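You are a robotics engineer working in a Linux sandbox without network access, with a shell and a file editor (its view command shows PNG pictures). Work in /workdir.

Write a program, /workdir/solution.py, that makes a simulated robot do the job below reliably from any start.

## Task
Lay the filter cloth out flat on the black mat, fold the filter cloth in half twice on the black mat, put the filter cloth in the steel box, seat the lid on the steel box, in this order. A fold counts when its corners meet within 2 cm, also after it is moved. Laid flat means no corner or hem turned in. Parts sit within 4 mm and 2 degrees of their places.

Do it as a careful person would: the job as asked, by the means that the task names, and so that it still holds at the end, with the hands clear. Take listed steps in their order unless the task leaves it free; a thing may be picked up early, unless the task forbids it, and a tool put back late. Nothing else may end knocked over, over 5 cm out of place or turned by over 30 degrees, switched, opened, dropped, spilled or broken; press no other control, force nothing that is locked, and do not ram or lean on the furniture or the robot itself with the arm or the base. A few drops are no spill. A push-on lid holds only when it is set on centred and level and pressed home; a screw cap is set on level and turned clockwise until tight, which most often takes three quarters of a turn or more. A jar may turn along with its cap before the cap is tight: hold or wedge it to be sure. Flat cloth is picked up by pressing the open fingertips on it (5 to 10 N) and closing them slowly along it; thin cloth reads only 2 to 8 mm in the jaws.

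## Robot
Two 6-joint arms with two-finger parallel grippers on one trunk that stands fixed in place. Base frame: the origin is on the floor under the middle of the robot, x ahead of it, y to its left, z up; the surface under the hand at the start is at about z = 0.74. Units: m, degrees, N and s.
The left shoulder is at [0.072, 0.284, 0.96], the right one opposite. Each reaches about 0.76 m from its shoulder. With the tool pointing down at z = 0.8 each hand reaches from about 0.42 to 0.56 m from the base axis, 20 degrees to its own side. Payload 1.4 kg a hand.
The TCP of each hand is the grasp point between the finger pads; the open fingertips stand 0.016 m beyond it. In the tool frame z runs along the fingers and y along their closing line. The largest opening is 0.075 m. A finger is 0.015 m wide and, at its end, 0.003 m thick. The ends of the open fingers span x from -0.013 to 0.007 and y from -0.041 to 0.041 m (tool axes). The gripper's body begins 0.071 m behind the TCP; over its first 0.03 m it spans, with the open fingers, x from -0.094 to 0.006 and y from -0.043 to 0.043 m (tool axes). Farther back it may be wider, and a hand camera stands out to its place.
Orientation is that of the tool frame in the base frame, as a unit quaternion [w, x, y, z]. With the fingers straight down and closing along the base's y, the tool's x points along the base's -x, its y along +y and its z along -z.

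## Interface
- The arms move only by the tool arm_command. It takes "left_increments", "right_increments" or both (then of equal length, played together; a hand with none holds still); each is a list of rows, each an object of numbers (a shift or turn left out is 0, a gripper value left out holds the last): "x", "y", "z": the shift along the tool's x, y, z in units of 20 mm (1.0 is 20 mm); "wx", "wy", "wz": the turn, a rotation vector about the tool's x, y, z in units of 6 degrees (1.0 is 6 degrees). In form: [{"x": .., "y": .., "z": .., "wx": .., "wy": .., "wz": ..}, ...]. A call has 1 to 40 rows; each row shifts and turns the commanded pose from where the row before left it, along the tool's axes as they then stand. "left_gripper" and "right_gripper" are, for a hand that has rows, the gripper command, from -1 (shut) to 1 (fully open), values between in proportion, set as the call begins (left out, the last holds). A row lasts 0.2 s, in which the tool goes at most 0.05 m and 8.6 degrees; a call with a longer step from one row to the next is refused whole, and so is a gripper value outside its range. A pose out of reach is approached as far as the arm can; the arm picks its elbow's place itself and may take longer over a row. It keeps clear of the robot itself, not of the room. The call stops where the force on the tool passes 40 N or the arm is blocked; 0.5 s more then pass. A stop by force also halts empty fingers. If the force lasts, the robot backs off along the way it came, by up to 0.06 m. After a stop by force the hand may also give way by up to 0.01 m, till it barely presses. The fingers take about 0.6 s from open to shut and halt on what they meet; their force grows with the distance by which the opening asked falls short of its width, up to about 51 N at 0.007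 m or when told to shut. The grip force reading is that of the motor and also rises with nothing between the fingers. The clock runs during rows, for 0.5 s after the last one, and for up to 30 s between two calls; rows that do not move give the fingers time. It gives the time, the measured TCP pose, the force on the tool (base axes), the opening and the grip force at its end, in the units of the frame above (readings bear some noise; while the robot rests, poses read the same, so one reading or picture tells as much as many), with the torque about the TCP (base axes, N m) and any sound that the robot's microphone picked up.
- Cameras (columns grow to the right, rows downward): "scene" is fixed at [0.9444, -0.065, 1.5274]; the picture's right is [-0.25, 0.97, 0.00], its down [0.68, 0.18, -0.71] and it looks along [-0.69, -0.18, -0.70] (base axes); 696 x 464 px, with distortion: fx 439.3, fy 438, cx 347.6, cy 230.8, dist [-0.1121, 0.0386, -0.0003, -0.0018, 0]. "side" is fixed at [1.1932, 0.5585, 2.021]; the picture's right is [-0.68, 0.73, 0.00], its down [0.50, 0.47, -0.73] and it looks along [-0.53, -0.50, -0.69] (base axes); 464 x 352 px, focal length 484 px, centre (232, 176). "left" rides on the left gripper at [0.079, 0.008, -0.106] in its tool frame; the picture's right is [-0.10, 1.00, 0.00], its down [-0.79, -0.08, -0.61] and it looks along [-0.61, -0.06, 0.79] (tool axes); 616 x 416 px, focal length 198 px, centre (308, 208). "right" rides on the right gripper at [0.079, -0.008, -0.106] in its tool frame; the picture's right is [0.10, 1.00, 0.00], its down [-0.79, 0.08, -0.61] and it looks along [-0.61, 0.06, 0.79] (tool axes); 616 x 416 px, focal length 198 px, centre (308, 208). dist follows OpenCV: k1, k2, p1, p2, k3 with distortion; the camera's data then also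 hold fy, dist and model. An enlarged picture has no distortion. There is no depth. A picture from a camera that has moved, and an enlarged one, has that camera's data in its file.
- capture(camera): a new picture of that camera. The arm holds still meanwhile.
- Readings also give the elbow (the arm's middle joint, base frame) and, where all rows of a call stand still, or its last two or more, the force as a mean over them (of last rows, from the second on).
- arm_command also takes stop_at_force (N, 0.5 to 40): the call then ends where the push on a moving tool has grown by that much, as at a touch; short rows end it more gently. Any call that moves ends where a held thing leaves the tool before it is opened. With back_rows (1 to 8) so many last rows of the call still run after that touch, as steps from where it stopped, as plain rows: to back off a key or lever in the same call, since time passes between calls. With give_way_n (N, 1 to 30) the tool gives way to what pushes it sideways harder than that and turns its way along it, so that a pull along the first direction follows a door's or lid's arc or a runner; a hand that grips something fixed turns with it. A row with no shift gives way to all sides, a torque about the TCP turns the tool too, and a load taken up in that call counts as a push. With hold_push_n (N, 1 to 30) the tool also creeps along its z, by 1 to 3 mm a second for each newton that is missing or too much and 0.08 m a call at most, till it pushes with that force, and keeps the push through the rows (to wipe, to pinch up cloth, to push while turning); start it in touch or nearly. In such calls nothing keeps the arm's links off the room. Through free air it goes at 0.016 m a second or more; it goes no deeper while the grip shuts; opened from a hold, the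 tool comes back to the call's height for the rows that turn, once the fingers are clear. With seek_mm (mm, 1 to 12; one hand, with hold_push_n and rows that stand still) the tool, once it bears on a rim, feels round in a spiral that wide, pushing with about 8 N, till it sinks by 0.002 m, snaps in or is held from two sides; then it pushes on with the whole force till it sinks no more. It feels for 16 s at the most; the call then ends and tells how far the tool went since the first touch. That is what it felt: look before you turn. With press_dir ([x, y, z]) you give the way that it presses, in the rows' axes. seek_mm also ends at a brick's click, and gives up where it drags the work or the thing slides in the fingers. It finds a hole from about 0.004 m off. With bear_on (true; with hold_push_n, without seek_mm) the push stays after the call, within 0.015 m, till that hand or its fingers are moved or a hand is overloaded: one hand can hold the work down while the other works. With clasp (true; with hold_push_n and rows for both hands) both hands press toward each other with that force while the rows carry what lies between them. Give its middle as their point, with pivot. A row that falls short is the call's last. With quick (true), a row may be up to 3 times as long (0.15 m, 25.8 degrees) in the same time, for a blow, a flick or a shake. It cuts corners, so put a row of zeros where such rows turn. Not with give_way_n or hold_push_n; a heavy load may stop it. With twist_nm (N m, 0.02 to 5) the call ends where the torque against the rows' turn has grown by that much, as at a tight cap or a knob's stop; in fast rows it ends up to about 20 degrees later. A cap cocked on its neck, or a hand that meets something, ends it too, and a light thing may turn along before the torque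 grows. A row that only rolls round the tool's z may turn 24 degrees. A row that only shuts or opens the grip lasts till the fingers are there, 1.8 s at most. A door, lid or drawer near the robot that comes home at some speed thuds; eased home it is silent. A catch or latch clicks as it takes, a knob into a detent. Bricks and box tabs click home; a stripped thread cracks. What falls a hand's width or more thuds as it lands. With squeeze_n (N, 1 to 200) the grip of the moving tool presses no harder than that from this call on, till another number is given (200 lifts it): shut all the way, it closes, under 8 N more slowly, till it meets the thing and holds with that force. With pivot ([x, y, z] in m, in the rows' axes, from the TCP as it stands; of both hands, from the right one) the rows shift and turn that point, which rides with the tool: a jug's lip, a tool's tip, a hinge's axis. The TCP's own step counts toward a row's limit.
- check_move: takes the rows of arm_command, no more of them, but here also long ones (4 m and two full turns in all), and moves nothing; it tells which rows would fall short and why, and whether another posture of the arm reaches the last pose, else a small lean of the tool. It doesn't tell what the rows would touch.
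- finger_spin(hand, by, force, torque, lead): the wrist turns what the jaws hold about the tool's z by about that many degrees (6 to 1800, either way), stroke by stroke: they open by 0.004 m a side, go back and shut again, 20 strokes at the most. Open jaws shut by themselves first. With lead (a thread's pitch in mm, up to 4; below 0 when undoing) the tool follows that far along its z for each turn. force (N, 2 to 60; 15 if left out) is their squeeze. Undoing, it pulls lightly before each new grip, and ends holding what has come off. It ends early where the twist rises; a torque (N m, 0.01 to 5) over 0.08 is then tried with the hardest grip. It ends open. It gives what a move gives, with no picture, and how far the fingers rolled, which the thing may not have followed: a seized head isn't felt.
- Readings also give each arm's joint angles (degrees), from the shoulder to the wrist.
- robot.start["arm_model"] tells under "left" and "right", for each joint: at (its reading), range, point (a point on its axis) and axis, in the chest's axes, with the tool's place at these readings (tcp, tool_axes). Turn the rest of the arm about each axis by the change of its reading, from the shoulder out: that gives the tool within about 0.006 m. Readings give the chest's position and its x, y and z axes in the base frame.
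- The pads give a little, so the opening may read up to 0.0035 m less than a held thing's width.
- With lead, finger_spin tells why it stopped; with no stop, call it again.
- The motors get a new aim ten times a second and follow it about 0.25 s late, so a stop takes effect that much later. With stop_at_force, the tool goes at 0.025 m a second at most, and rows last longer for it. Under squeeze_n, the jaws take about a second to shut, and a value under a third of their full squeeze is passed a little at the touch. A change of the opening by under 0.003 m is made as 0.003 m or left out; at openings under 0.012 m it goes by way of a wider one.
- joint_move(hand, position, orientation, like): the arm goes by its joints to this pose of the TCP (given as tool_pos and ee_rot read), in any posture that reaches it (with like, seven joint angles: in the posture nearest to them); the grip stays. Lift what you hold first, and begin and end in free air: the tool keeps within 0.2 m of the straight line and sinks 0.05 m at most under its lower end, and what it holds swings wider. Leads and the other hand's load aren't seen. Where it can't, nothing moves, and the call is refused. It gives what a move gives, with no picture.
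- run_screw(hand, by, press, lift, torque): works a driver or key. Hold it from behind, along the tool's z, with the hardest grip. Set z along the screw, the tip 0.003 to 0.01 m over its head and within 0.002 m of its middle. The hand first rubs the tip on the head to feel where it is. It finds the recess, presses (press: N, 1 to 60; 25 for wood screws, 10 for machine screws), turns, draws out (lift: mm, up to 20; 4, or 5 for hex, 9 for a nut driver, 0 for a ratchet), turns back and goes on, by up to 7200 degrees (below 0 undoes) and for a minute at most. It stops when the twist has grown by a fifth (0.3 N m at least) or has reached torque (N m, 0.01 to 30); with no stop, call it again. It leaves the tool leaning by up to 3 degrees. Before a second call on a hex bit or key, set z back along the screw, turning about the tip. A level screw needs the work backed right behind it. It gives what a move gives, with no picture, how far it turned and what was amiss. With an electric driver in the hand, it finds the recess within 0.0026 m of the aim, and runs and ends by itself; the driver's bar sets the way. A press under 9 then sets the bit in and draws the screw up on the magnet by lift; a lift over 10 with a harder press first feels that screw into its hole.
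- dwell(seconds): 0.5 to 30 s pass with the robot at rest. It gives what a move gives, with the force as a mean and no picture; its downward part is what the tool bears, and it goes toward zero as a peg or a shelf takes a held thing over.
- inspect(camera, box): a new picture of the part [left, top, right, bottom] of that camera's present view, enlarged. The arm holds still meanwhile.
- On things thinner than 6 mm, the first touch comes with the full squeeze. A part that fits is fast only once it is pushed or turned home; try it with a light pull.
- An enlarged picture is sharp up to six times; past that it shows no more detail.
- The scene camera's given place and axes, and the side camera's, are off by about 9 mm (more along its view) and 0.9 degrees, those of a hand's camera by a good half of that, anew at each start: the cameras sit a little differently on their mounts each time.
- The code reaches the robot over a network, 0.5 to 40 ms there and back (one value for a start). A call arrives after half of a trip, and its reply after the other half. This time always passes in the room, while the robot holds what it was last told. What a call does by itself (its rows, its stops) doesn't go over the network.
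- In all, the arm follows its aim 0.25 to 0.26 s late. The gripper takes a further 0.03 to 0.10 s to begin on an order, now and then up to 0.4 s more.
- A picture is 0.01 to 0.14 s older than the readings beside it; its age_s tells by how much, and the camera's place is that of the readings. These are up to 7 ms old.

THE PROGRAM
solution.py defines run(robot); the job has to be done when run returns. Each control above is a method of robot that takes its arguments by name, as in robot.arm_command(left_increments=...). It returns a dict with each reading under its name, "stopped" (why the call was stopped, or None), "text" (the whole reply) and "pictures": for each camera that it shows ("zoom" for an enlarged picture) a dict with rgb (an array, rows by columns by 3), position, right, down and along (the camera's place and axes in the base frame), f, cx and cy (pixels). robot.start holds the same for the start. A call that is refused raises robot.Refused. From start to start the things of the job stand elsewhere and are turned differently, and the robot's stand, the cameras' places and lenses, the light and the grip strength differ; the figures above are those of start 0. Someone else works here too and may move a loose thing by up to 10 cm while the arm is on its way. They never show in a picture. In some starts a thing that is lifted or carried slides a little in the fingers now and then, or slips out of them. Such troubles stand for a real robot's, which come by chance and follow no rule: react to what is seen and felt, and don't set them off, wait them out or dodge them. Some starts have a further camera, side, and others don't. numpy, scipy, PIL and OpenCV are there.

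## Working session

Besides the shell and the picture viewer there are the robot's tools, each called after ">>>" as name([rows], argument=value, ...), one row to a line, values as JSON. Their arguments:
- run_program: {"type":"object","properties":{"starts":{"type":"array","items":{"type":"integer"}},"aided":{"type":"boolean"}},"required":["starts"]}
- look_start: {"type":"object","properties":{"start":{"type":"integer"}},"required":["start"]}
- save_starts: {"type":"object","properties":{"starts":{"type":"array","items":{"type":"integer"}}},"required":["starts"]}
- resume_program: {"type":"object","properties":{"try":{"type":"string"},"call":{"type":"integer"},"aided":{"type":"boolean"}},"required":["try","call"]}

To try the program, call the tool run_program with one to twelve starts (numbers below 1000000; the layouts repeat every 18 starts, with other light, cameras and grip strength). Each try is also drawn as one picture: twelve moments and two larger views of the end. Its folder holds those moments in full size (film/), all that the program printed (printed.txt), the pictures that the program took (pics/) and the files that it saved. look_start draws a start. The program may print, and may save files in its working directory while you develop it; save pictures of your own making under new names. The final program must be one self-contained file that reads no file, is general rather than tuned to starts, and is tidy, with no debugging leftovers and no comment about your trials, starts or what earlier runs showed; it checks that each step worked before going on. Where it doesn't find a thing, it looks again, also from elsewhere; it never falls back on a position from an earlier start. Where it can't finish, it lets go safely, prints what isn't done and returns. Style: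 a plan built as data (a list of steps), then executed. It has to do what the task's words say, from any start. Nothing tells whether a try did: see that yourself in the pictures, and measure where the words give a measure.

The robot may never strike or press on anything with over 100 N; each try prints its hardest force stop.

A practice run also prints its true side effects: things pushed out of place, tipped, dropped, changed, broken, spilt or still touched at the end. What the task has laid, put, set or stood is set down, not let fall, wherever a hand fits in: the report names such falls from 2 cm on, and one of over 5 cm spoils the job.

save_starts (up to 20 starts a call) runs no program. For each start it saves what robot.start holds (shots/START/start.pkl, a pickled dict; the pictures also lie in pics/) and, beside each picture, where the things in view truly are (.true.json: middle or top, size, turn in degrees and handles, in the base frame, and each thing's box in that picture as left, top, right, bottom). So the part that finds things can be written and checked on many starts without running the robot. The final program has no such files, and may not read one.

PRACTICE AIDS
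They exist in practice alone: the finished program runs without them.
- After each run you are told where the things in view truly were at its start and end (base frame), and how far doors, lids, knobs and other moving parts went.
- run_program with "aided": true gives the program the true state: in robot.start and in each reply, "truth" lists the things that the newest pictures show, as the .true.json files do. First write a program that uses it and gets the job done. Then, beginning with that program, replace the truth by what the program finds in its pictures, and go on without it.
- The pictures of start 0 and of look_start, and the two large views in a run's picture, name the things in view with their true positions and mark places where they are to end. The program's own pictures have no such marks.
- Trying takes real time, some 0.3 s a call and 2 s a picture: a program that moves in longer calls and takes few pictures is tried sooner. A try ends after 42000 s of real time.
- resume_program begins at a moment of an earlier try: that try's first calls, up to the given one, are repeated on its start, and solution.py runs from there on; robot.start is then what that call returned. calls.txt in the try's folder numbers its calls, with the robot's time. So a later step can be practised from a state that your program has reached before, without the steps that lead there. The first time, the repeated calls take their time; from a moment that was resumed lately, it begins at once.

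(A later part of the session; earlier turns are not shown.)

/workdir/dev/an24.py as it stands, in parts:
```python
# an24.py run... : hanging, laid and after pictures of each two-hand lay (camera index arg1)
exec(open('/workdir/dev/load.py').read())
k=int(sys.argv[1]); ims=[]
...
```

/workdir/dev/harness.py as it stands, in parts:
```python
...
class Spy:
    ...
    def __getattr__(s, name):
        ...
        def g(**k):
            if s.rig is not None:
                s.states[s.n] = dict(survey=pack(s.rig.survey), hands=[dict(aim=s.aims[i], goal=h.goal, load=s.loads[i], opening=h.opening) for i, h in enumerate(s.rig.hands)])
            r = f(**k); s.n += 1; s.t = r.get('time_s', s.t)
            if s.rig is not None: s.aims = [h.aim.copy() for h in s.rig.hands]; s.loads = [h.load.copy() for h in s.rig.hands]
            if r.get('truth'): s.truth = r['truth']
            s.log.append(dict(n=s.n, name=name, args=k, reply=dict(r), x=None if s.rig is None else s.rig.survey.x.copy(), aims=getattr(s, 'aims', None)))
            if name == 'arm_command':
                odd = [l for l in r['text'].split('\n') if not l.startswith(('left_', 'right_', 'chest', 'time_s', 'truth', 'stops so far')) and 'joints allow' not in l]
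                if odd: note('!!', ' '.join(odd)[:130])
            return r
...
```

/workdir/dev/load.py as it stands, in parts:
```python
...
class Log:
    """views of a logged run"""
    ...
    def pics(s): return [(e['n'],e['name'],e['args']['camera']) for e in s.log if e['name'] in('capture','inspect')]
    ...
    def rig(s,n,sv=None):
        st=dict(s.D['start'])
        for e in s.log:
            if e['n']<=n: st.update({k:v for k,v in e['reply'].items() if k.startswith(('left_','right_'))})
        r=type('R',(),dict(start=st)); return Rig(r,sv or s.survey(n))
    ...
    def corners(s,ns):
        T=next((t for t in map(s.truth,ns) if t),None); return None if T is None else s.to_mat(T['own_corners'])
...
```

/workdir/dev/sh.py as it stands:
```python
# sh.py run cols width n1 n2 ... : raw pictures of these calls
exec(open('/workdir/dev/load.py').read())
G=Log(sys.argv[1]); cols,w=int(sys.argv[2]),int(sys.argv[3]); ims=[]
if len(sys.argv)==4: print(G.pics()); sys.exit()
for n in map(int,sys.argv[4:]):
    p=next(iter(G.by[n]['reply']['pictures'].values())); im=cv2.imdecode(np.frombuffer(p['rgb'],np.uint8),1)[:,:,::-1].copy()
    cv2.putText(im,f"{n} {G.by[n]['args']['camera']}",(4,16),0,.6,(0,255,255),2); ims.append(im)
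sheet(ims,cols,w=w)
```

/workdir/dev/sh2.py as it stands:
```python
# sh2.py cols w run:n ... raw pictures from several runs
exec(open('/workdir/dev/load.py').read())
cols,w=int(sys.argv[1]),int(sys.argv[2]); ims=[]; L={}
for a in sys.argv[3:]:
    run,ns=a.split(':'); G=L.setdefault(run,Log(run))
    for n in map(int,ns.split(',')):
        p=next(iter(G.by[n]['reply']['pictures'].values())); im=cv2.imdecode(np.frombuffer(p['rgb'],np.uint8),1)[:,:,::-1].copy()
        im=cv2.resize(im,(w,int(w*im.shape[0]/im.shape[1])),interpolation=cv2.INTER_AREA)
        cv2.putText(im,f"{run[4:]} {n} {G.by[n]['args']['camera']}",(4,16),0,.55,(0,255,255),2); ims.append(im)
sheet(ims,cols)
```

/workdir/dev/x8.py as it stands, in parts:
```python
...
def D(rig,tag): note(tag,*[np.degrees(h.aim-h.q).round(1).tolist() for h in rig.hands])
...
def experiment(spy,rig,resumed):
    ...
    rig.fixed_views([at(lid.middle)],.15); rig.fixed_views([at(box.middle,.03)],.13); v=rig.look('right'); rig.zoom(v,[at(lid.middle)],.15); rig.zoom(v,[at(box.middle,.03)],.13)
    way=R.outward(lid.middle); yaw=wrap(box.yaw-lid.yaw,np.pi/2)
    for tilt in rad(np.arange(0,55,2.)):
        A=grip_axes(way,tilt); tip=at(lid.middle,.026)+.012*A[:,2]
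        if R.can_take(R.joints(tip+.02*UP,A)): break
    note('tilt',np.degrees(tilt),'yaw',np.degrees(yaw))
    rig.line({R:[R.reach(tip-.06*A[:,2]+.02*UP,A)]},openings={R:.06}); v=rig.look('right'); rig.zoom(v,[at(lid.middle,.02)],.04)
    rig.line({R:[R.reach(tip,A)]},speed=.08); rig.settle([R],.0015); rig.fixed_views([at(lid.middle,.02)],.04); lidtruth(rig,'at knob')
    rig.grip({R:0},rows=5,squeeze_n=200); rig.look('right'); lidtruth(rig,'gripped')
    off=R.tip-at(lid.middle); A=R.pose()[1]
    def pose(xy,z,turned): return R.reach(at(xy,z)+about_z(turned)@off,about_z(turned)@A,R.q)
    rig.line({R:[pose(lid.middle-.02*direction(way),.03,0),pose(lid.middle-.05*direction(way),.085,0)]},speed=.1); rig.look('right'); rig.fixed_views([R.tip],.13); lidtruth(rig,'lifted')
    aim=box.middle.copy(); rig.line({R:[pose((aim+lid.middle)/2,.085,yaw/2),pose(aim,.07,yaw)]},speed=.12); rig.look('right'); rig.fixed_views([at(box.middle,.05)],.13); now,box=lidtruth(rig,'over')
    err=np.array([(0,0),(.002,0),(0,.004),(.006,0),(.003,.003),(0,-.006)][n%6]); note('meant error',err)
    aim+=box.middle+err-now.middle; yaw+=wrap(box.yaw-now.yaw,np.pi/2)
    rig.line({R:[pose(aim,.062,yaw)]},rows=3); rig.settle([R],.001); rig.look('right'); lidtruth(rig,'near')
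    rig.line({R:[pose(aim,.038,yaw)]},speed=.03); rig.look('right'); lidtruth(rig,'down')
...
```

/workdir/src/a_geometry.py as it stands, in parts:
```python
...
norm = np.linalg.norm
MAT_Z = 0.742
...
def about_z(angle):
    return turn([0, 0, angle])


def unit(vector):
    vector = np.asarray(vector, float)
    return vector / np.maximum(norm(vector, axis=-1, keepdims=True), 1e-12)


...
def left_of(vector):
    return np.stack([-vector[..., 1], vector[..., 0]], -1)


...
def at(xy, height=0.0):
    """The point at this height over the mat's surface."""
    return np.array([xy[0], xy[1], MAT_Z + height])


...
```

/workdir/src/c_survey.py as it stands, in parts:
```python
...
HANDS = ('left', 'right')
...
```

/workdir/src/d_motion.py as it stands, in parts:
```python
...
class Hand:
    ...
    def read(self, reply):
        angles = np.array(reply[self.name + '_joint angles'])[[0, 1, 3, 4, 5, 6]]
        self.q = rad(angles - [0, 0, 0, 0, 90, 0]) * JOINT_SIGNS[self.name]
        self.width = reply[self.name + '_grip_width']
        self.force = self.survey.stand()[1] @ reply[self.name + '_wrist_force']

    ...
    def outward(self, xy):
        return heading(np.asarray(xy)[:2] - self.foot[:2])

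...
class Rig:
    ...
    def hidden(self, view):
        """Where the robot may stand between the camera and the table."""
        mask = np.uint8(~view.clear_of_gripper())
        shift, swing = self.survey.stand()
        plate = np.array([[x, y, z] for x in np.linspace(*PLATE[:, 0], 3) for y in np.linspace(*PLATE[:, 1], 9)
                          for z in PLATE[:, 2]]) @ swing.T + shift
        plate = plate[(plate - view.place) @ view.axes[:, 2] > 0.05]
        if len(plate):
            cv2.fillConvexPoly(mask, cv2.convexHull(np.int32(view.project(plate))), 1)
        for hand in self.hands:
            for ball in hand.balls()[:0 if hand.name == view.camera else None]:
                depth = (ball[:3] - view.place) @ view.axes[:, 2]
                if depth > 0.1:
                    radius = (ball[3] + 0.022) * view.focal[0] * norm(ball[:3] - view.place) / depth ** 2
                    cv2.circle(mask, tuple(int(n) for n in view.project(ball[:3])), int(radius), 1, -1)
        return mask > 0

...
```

View /workdir/dev/t.png

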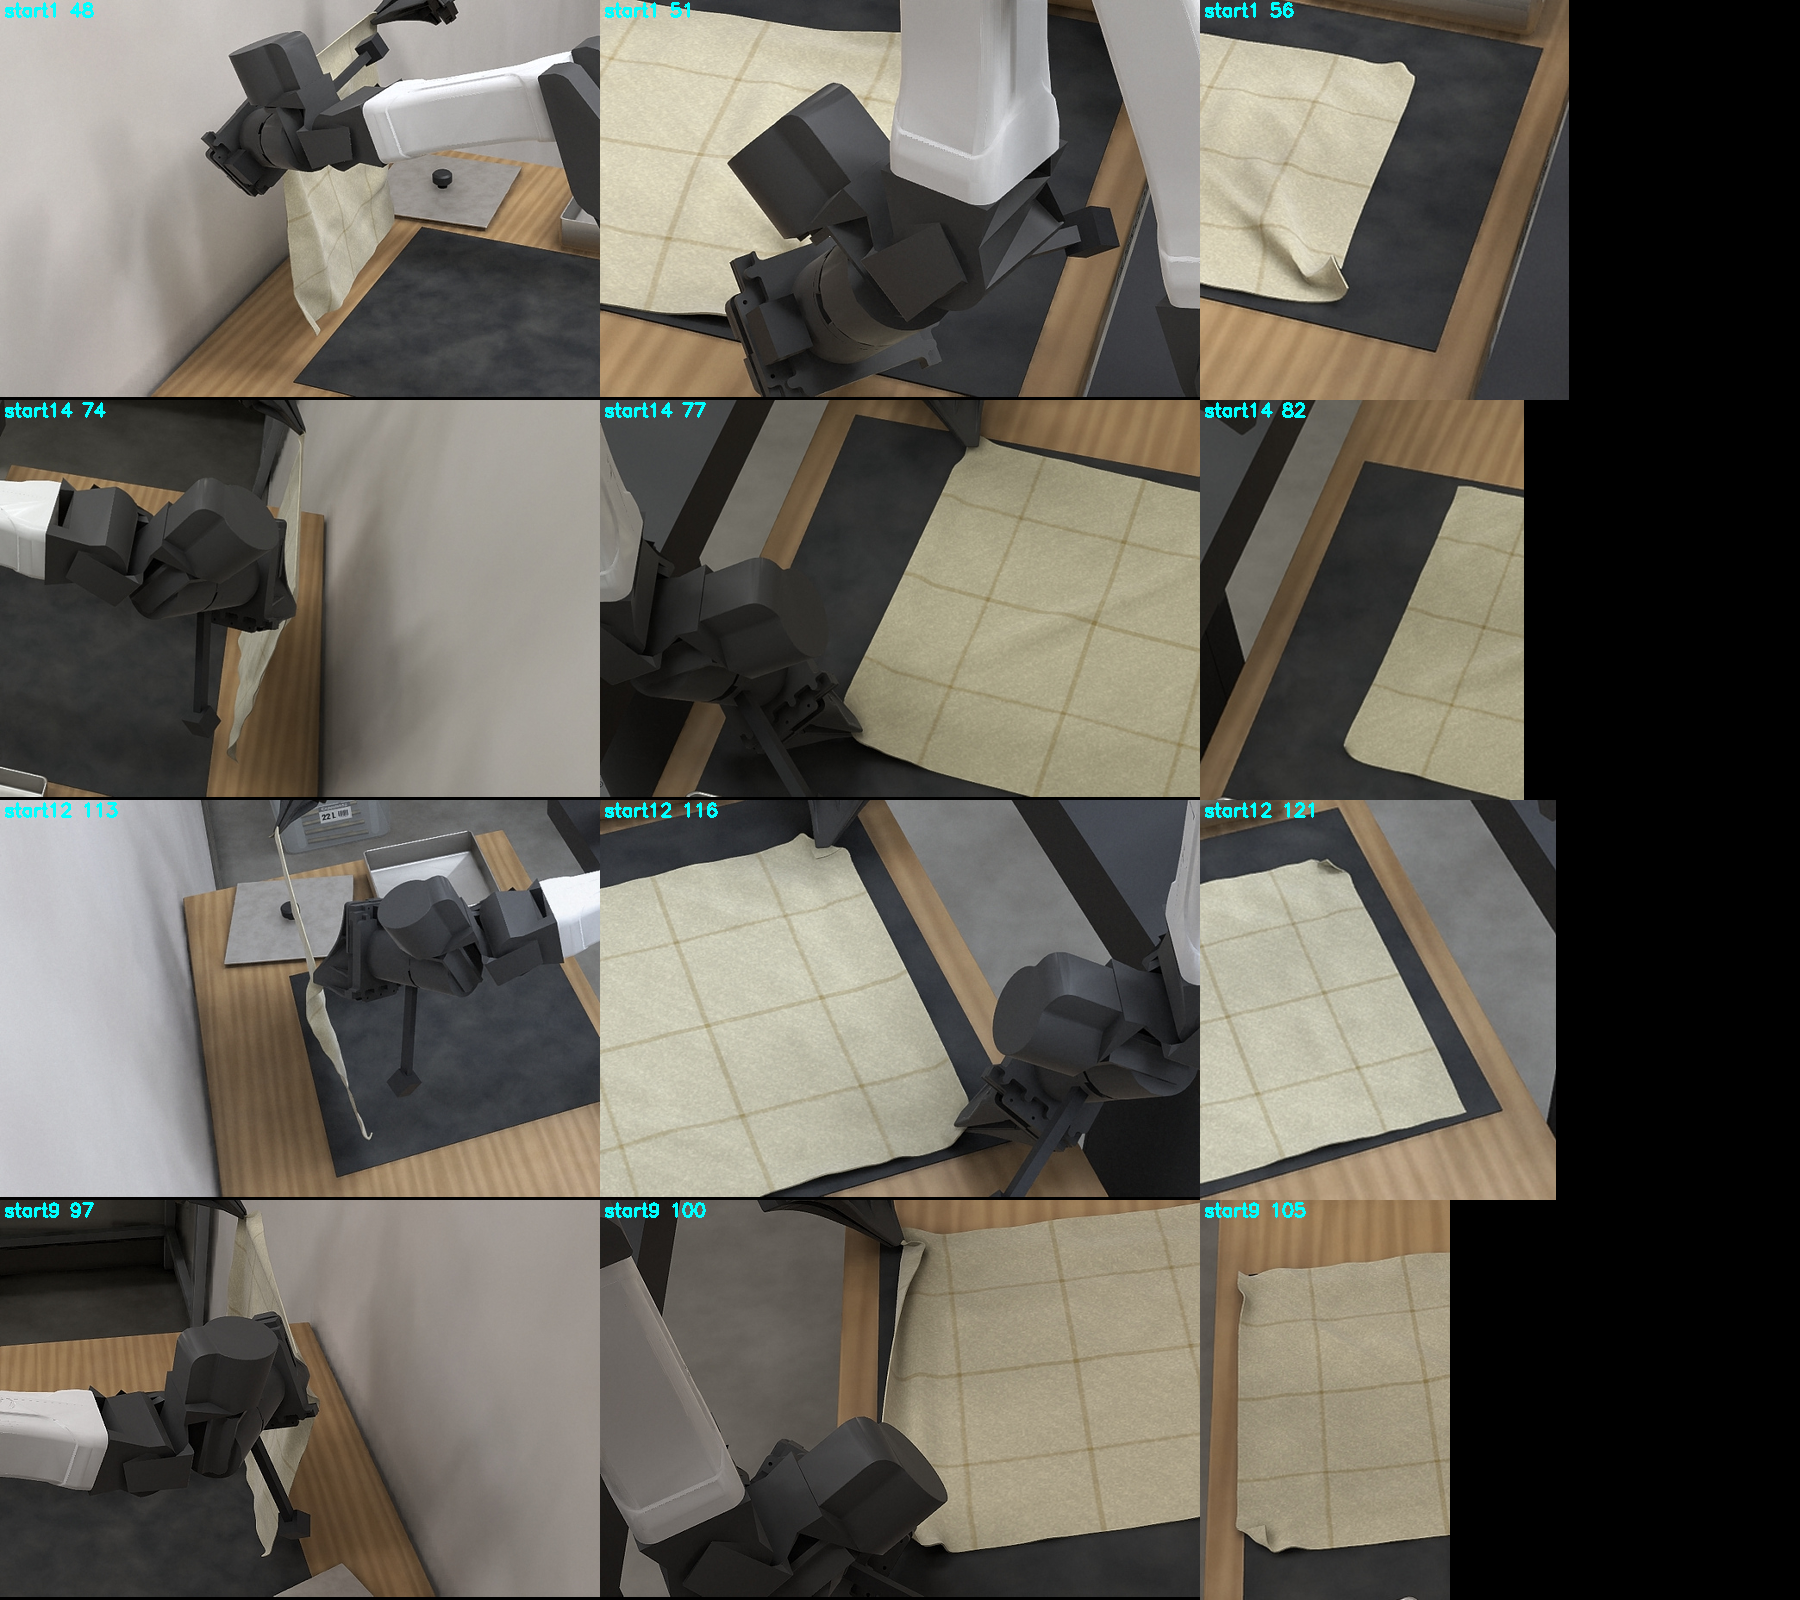

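```bash
cd /workdir && cat > dev/an25.py <<'E'
# scoop statistics
exec(open('/workdir/dev/load.py').read())
rows=[]
for d in sorted(sum([glob.glob(f'/workdir/runs/{r}_start*') for r in sys.argv[1:]],[])):
    run=d.split('/')[-1]; G=Log(run)
    for e in G.log:
        if e['name']=='arm_command' and e['args'].get('squeeze_n')==30:
            n=e['n']; ns=[k for k,nm,c in G.pics() if k<n][::-1][:4]; C=G.corners(ns)
            if C is None: continue
            r0,r1,r2=G.rig(n-1),G.rig(n),G.rig(n+1)
            for h,h1,h2 in zip(r0.hands,r1.hands,r2.hands):
                if h.name+'_gripper' not in e['args']: continue
                tip,A=h.pose(); c=C[norm(C[:,:2]-tip[:2],axis=1).argmin()]; y=unit(A[:2,1]); y=y*np.sign((tip[:2]-c[:2])@y)
                sg=np.sign(A[:2,1]@y); lean=np.degrees(np.arcsin(A[2,1]*sg))
                rows.append((h2.width*1e3,(tip[:2]-c[:2])@y*1e3,(tip[:2]-c[:2])@left_of(y)*1e3,(c[2]-MAT_Z)*1e3,np.degrees(np.arccos(-A[2,2])),lean,h.force[2],(h1.tip-tip)[:2]@y*1e3,np.degrees(np.arcsin(h1.pose()[1][2,1]*sg)),run[1:3]+'/'+run[9:]+':'+str(n)+h.name[0]))
rows=[r for r in rows if abs(r[2])<14 and r[1]<32]
print('w  u v z | tilt lean F | slide lean2')
for r in sorted(rows): print('%.1f %3.0f %3.0f %2.0f | %2.0f %2.0f %2.0f | %2.0f %2.0f %s'%r,end=' ¦ ' if sorted(rows).index(r)%3<2 else '\n')
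E
python3 dev/an25.py 008 010
```

```text
w  u v z | tilt lean F | slide lean2
0.0   4  -8 27 |  1 -0 18 | -13 -3 10/13:44l ¦ 0.0   7  -6 14 |  1 -0 15 | -15 -3 10/13:52l ¦ 0.0  13  10  2 |  3  0  7 | -1 -0 10/12:69r
0.0  17   9  7 |  4 -0 17 | -16 -5 10/13:102r ¦ 0.0  18  12  3 | 14  2  3 |  1  2 08/9:81r ¦ 0.0  20   0  1 |  2  2 17 | -9  1 10/12:77r
0.0  20  12  5 | 15  2  3 |  1  2 08/9:140r ¦ 0.0  21  14  5 | 15  2  2 |  0  2 08/9:132r ¦ 0.0  21   7  8 | 14  2  2 |  2  2 08/9:67r
0.0  21  14  5 | 15  2  1 |  1  2 08/9:107r ¦ 0.0  22  13  5 | 15  2  1 |  1  3 08/9:99r ¦ 0.0  22  13  3 | 14  2  2 |  3  3 08/9:74r
0.0  22   7  7 |  4  2 18 | -16 -2 10/13:94r ¦ 0.0  22   0 21 |  2  2  8 | -0  1 10/13:86r ¦ 0.0  25 -11 10 | 22  1 12 | -2  1 08/6:69r
0.0  27  14  1 | 26  2 14 | 12  4 08/2:94r ¦ 0.0  31  -2  1 |  2  2  7 | -3  1 08/6:101l ¦ 1.1  10   5  1 |  1  1 14 |  5  2 08/11:64l
1.4  10  -8 24 |  1  1 11 |  7  3 10/12:44r ¦ 1.6   6   3  1 |  1  0 15 | 18  4 08/2:44r ¦ 1.6   9   1  1 | 26  1 12 | 14  4 10/4:94r
1.6  13  -5  2 | 19  2 12 | 13  4 10/9:92l ¦ 1.6  15  -0  3 | 32  2 12 | 10  4 08/2:69l ¦ 1.6  25  13  1 | 26  1 10 | 11  4 08/2:101r
1.7   8  -1 -1 |  1  0 14 | 15  4 10/7:44l ¦ 1.7   9   8 19 |  1  1 13 | 10  3 10/1:44l ¦ 1.7  13  -1  9 |  1  1 12 | 14  5 10/5:72r
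1.7  19   2  1 |  2  2 12 | 13  5 08/1:25l ¦ 1.8   5   3  2 | 30 -0 12 | 14  2 10/14:94l ¦ 1.8   6   5 14 |  0  0 12 | 10  3 10/14:44l
1.8   7   5  3 | 24 -1 11 | 14  2 10/14:69l ¦ 1.8  12  10  0 | 12  3 11 | 10  5 08/12:94l ¦ 1.8  14 -10 10 | 22  1  8 | 13  4 08/6:76r
1.8  14  14  2 |  2  2 11 | 11  4 08/13:44r ¦ 1.8  16   3 -1 |  1  1 10 | 10  4 08/11:91r ¦ 1.8  16   1  1 | 10  2 11 | 13  3 10/14:69r
1.8  21  -2  1 |  9  2  9 |  9  4 08/13:70r ¦ 1.9   8   5  5 | 17  1 11 | 11  3 10/12:109l ¦ 1.9   8   3  9 |  0  0 14 | 16  4 10/8:68r
1.9   9 -13 24 |  0  0 14 | 12  3 10/8:44l ¦ 1.9  11   1  6 |  1  1 13 | 13  5 08/12:69r ¦ 1.9  14   2  3 | 20  1 12 | 12  4 08/17:95r
1.9  15  -0  1 |  1  1 14 | 15  4 08/9:25l ¦ 1.9  15   1  2 | 12  1 12 | 13  4 08/12:119r ¦ 1.9  16  -0  1 |  1  1 12 | 15  5 08/8:25l
1.9  16  -2  3 |  7  2 11 | 12  5 08/9:44r ¦ 1.9  17  -0  2 |  2  2 10 | 13  5 08/17:44l ¦ 1.9  17   3  2 |  2  2 19 | 10  5 10/12:85r
1.9  17  -6  3 | 11  2 10 | 10  4 08/17:70l ¦ 1.9  17   2  7 | 21  2 11 |  9  4 10/7:102l ¦ 1.9  17   2  1 |  2  2 12 | 12  4 10/9:25l
1.9  18   2  1 |  2  2 12 | 12  5 10/5:25l ¦ 1.9  19   6  1 |  2  2 12 | 13  5 08/6:25l ¦ 1.9  19  -6  1 |  9  2 12 | 10  4 08/17:95l
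1.9  23  -3  1 | 21  4 13 | -8  2 10/12:109r ¦ 2.0   3  -2  1 |  0 -0 17 | 17  3 10/10:95l ¦ 2.0   3   0  1 |  0  0 15 | 16  4 10/4:70r
2.0   4  10 14 |  1 -1 13 | -10 -4 08/2:44l ¦ 2.0   4  -6  1 |  1 -1 12 | -10 -3 08/6:44r ¦ 2.0   6  -6 -1 |  1  0 13 | 14  4 08/2:25l
2.0   6   1  1 |  1  1 14 | 16  4 10/10:95r ¦ 2.0   8  -4 -1 |  4  1 10 | 10  3 10/2:70l ¦ 2.0  11  -4  6 |  1  1 11 | 14  5 10/4:46r
2.0  12   3  1 |  1  1 12 | 13  4 08/3:44r ¦ 2.0  13  -2  1 |  2  1 11 | 13  4 10/1:44r ¦ 2.0  14   0 12 | 14  2 15 | 13  4 10/10:71l
2.0  14  -0  5 | 28  1 12 | 14  4 08/3:70r ¦ 2.0  15  -1  1 |  6  1 11 |  9  3 08/1:119r ¦ 2.0  16   4  5 | 22  2 12 | 13  4 10/2:70r
2.0  16   2  4 | 15  2 13 | 12  4 08/1:69r ¦ 2.0  16   1  1 |  2  2 12 | 14  5 10/1:25l ¦ 2.0  16  -2  1 | 22  2 13 |  8  3 08/2:126l
2.0  17   0  1 |  2  2 13 | 13  5 08/3:25l ¦ 2.0  17   3  1 |  2  2 11 | 13  5 08/4:25l ¦ 2.0  17   7 13 | 11  2 10 |  8  3 08/1:94l
2.1  10  -0  1 |  0  0 13 | 18  4 10/5:97r ¦ 2.1  10   4  1 | 13  1 11 | 17  4 10/7:70l ¦ 2.1  12   2  1 | 13  2 10 |  8  4 10/17:69l
2.1  12   3  4 |  1  1 12 | 12  4 08/17:44r ¦ 2.1  16   7  1 |  9  2 12 |  9  4 08/17:70r ¦ 2.1  17   1  1 |  2  2 14 | 13  5 10/13:25l
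2.1  18   0  3 | 14  2 14 | 10  4 08/17:120r ¦ 2.1  19   5  1 | 16  2 13 | 11  4 08/13:106r ¦ 2.1  20   5  1 |  2  2 12 | 13  5 10/17:25l
2.1  20   3  1 |  2  2 13 | 10  4 10/10:25l ¦ 2.1  22   1 -1 |  3  3 13 |  5  4 10/14:25l ¦ 2.2   2  12  1 |  0  0 15 | 18  4 10/1:68r
2.2   2  -4  1 |  0  0 19 | -17 -4 10/1:93r ¦ 2.2  10  14  1 | 20  1 10 | 12  4 08/1:119l ¦ 2.2  11  -0  1 |  1  1 14 | 12  4 08/1:44r
2.2  12   0  1 |  1  1 11 | 13  4 08/12:69l ¦ 2.2  13  -4  1 |  4  1 11 | 10  4 08/1:69l ¦ 2.2  13  -2  1 | 14  1 10 | 13  3 08/12:94r
2.2  14  -3  1 |  1  1  4 |  6  3 10/12:69l ¦ 2.2  15   0  1 | 16  2 10 | 11  4 08/12:119l ¦ 2.2  15   2  1 | 16  2 11 | 11  4 10/9:68r
2.3   1   0  1 | 23 -1 12 | -10 -4 10/7:102r ¦ 2.3   2  10 25 |  1  1 11 |  9  3 10/10:46l ¦ 2.3  11   1 16 |  1  1 14 | 14  4 10/8:76l
2.3  15   1  1 | 24  1 12 | 12  4 08/3:70l ¦ 2.3  19   1  1 |  2  2 12 | 13  5 10/8:25l ¦ 2.3  28  -2 -1 |  1 -1 12 | -6 -3 10/4:25l
2.4   3  -1  1 |  1  1 14 | 14  4 10/14:44r ¦ 2.4   3  -1  1 |  1  1 11 |  1  2 08/6:69l ¦ 2.4   6   5  9 | 32  1 10 | 15  4 08/2:94l
2.4   6  12  5 | 40 -2 10 | -12 -4 10/9:44r ¦ 2.4   7  -2 -1 |  1  1 17 | 10  3 10/2:25l ¦ 2.4  13   2  1 | 18  1 12 | 17  4 10/9:68l
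2.4  14   6  5 |  1 -1 12 | -9 -3 10/2:44l ¦ 2.4  15   0  6 | 18  2 10 | 11  5 10/2:44r ¦ 2.4  16  -0  5 | 29  1 11 | 13  5 08/2:69r
2.4  16   6  6 | 14  1 11 | 10  3 08/2:126r ¦ 2.4  19   1  1 | 32  2 11 | 12  4 10/9:92r ¦ 2.4  19 -12 11 | 18  1 10 | 15  4 08/11:91l
2.5  16   2  1 |  4  2 10 | 12  5 08/17:120l ¦ 2.5  16   1  6 |  6  2 12 | 10  4 10/5:72l ¦ 2.5  22   1  2 |  2  2 21 | 10  4 10/1:93l
2.5  23 -11 21 |  1  1 13 | 10  4 08/1:44l ¦ 2.7   7  -7 12 |  1 -0 18 | -13 -3 10/13:60l ¦ 2.7  14  12  7 |  1  1 11 | 13  4 10/8:44r
2.7  16  -5  9 | 10  1  2 |  7  3 10/13:86l ¦ 2.8  10  -2 10 | 14  1 13 | 11  2 08/1:94r ¦ 2.8  27  11 17 |  3  2 20 |  9  4 10/1:68l
3.0   0   8  4 |  2 -2 15 | -12 -5 08/13:70l ¦ 3.0  15   6 15 |  2  2 12 | 16  6 10/13:120l ¦ 14.7  16   3  4 |  2  1 13 | -8 -1 10/17:69r
```

```bash
cd /workdir && python3 dev/sh.py 009_start17 1 1; tail -6 runs/009_start17/notes.txt | cut -c1-250
```

```text
[(89, 'capture', 'scene'), (91, 'capture', 'scene'), (92, 'inspect', 'scene'), (93, 'inspect', 'side'), (94, 'inspect', 'scene'), (95, 'inspect', 'side'), (99, 'inspect', 'left'), (100, 'inspect', 'right'), (103, 'inspect', 'left'), (104, 'inspect', 'right'), (108, 'inspect', 'scene'), (109, 'inspect', 'side'), (110, 'capture', 'left'), (111, 'inspect', 'left'), (112, 'capture', 'right'), (113, 'inspect', 'right'), (114, 'inspect', 'scene'), (115, 'inspect', 'side'), (116, 'inspect', 'scene'), (117, 'inspect', 'side'), (119, 'capture', 'left'), (120, 'capture', 'right'), (124, 'inspect', 'left'), (125, 'inspect', 'right'), (127, 'inspect', 'left'), (128, 'inspect', 'right'), (130, 'inspect', 'left'), (131, 'inspect', 'right'), (133, 'inspect', 'left'), (134, 'inspect', 'right'), (136, 'inspect', 'left'), (137, 'inspect', 'right')]
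[125 141s] == w 0.04 0.0399 0.0399 [ 99. 186. 737.] [  99. -116.  743.] open 1.000 top 0.754 [[114, 196, 1], [113, -124, 3], [-205, -120, 12], [-210, 200, 9]]
[126 143s] !! stopped in row 2 (left hand): the held thing left the tool; the commanded pose is now the measured one
[128 143s] == w 0.028 0.0273 0.0273 [ 96. 183. 740.] [  99. -113.  746.] open 1.000 top 0.754 [[110, 191, 2], [112, -123, 5], [-205, -121, 12], [-210, 199, 9]]
[131 145s] == w 0.016 0.0145 0.0143 [ 95. 182. 740.] [  97. -111.  746.] open 1.000 top 0.756 [[105, 185, 2], [105, -115, 5], [-203, -122, 11], [-209, 199, 9]]
[134 147s] == w 0 0.0019 0.0019 [ 94. 181. 740.] [  97. -109.  747.] open 0.990 top 0.757 [[100, 178, 12], [100, -109, 7], [-199, -124, 12], [-206, 195, 9]]
[137 148s] == lifted [118. 181. 809.] [ 118. -108.  794.] open 0.950 top 0.823 [[119, 177, 81], [121, -107, 53], [-175, -112, 12], [-168, 210, 8]]
```

```bash
cd /workdir && python3 dev/sh2.py 5 380 009_start17:124,127,130,133,136,125,128,131,134,137
```

```text
(no output)
```

View /workdir/dev/t.png

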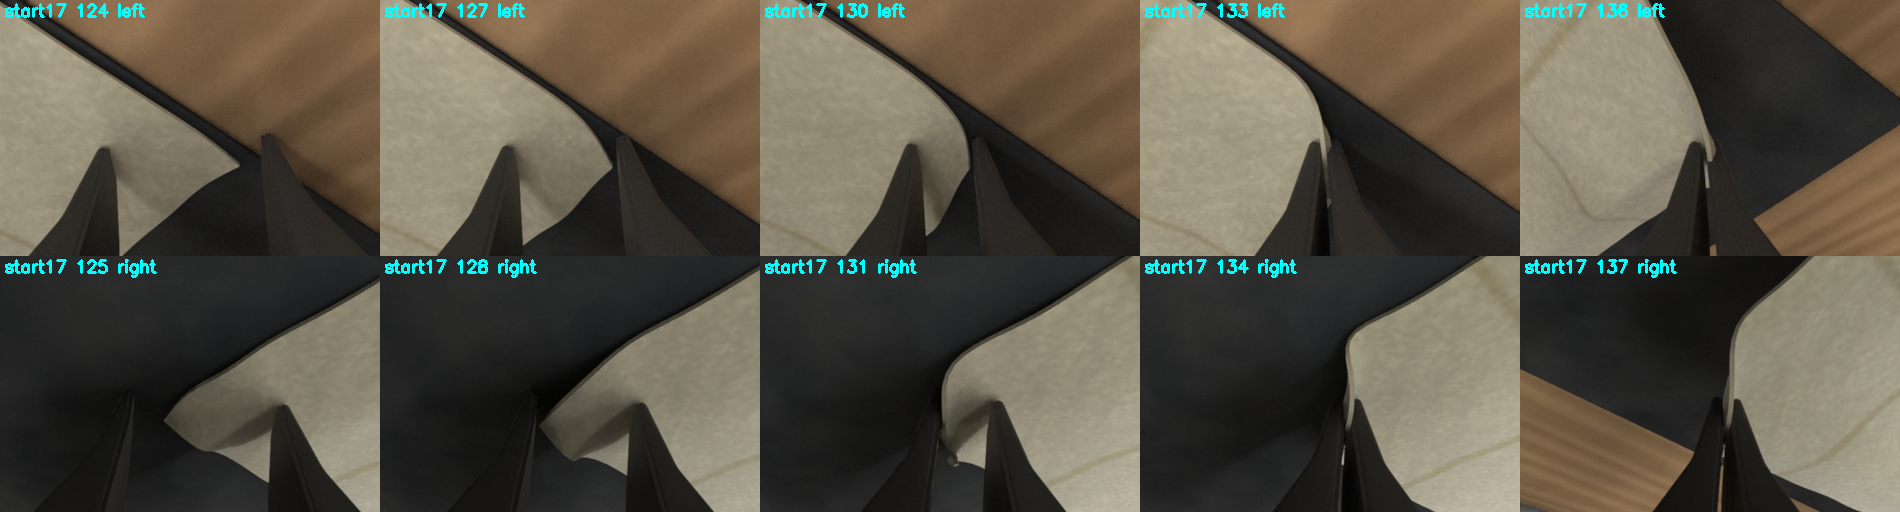

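```bash
cd /workdir && cat > dev/an26.py <<'E'
# errors of the tip from its goal in the three calls before each scoop
exec(open('/workdir/dev/load.py').read())
E=[]
for d in sorted(sum([glob.glob(f'/workdir/runs/{r}_start*') for r in sys.argv[1:]],[])):
    run=d.split('/')[-1]; G=Log(run); bad=min([e['n'] for e in G.log if 'out of reach' in e['reply']['text']]+[999])
    for e in G.log:
        if e['name']=='arm_command' and e['args'].get('squeeze_n')==30 and e['n']<bad:
            n=e['n']
            for i in(0,1):
                if HANDS[i]+'_gripper' not in e['args']: continue
                goal=G.D['states'][n-3]['hands'][i]['goal'] ; row=[]
                h=G.rig(n-1).hands[i]; g=h.pose(G.D['states'][n-1]['hands'][i]['goal'])[0]; R=about_z(h.outward(g))
                for k in(3,2,1): h=G.rig(n-k).hands[i]; row+=list(((h.tip-at(g))@R)*1e3)
                E.append(row+[np.degrees(h.q[5]),h.force[2]])
E=np.array(E); print(len(E)); print(E.mean(0).round(1)); print(E.std(0).round(1)); print(E[np.argsort(-np.hypot(E[:,6],E[:,7]))[:14]].round())
E
python3 dev/an26.py 010
```

```text
68
[-2.9 -0.3 16.1 -2.5 -0.2  2.6 -3.1 -0.4  1.1 18.4 12.5]
[ 3.1  1.9  6.7  3.6  1.6  9.4  3.3  1.7  9.8 51.1  2.7]
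[[  -7.   -0.   14.  -11.   -1.   -1.  -11.   -1.   -1.   71.   17.]
 [  -6.  -11.   11.   -2.  -10.   -1.   -2.  -10.   -2.   40.   12.]
 [ -10.    1.    6.   -9.   -1.   -2.  -10.    1.   -3.   75.   24.]
 [  -5.   -1.   14.   -8.   -1.    0.   -8.   -1.   -1.   48.   14.]
 [  -5.   -0.   14.   -8.   -1.   -3.   -8.   -0.   -3.   96.   15.]
 [  -4.   -1.   14.   -8.   -1.   -2.   -8.   -1.   -3.   76.   14.]
 [  -5.   -1.   12.   -7.    1.   -3.   -8.   -0.   -4.  -95.   13.]
 [  -7.    1.   11.   -6.    0.   -0.   -7.    1.   -1.   57.   15.]
 [  -5.   -1.   14.   -6.   -1.   -0.   -7.   -1.   -1.   47.   15.]
 [  -8.   -1.   11.   -6.   -1.   -0.   -7.   -2.   -1.   56.   18.]
 [  -4.   -0.   14.   -6.    1.   -1.   -7.   -0.   -2.   40.   13.]
 [  -7.   -2.   12.   -6.   -0.   -1.   -7.   -1.   -1.   58.   18.]
 [  -3.   -0.   13.   -7.   -0.   -2.   -7.    2.   -3.   50.   14.]
 [  -4.   -1.   15.   -5.    2.   -1.   -6.   -2.   -3. -107.   12.]]
```

```bash
cd /workdir && wc -l src/*.py dev/*.py && ls runs
```

```text
   112 src/a_geometry.py
   173 src/b_pictures.py
   167 src/c_survey.py
   294 src/d_motion.py
    53 src/e_setup.py
   129 src/f_cloth_vision.py
   138 src/g_cloth_hands.py
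   241 src/h_cloth_steps.py
    84 src/i_box.py
    22 dev/an1.py
    15 dev/an10.py
    16 dev/an11.py
    23 dev/an12.py
    11 dev/an13.py
    17 dev/an14.py
    10 dev/an15.py
     8 dev/an16.py
    27 dev/an17.py
    11 dev/an18.py
    14 dev/an19.py
    11 dev/an2.py
     9 dev/an20.py
     8 dev/an21.py
    27 dev/an22.py
    14 dev/an23.py
    13 dev/an24.py
    18 dev/an25.py
    15 dev/an26.py
    14 dev/an3.py
    56 dev/an4.py
    47 dev/an5.py
    27 dev/an6.py
    43 dev/an7.py
    20 dev/an8.py
     6 dev/an9.py
    21 dev/base0.py
    16 dev/build.py
    14 dev/fake.py
    69 dev/harness.py
    14 dev/k1.py
    13 dev/k2.py
    13 dev/k3.py
     8 dev/k4.py
    33 dev/kin.py
    15 dev/lay.py
    56 dev/load.py
    15 dev/mont.py
    15 dev/pl.py
    17 dev/pl2.py
     8 dev/sh.py
    10 dev/sh2.py
    11 dev/tile.py
    16 dev/tk.py
    20 dev/tk2.py
    15 dev/vis0.py
    31 dev/x1.py
    47 dev/x2.py
    21 dev/x3.py
    58 dev/x4.py
     4 dev/x5.py
    32 dev/x6.py
     5 dev/x7.py
    52 dev/x8.py
    19 dev/xl.py
  2561 total
002_start3
003_start14
003_start3
003_start7
004_start3
004_start5
005_start15
005_start16
005_start2
005_start5
005_start6
005_start8
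006_start1
006_start10
006_start17
006_start3
006_start5
006_start7
007_start5
007_start7
008_start1
008_start11
008_start12
008_start13
008_start16
008_start17
008_start2
008_start3
008_start4
008_start6
008_start8
008_start9
009_start17
010_start1
010_start10
010_start12
010_start13
010_start14
010_start17
010_start2
010_start4
010_start5
010_start7
010_start8
010_start9
011_start0
011_start1
011_start11
011_start12
011_start3
011_start4
011_start8
011_start9
```

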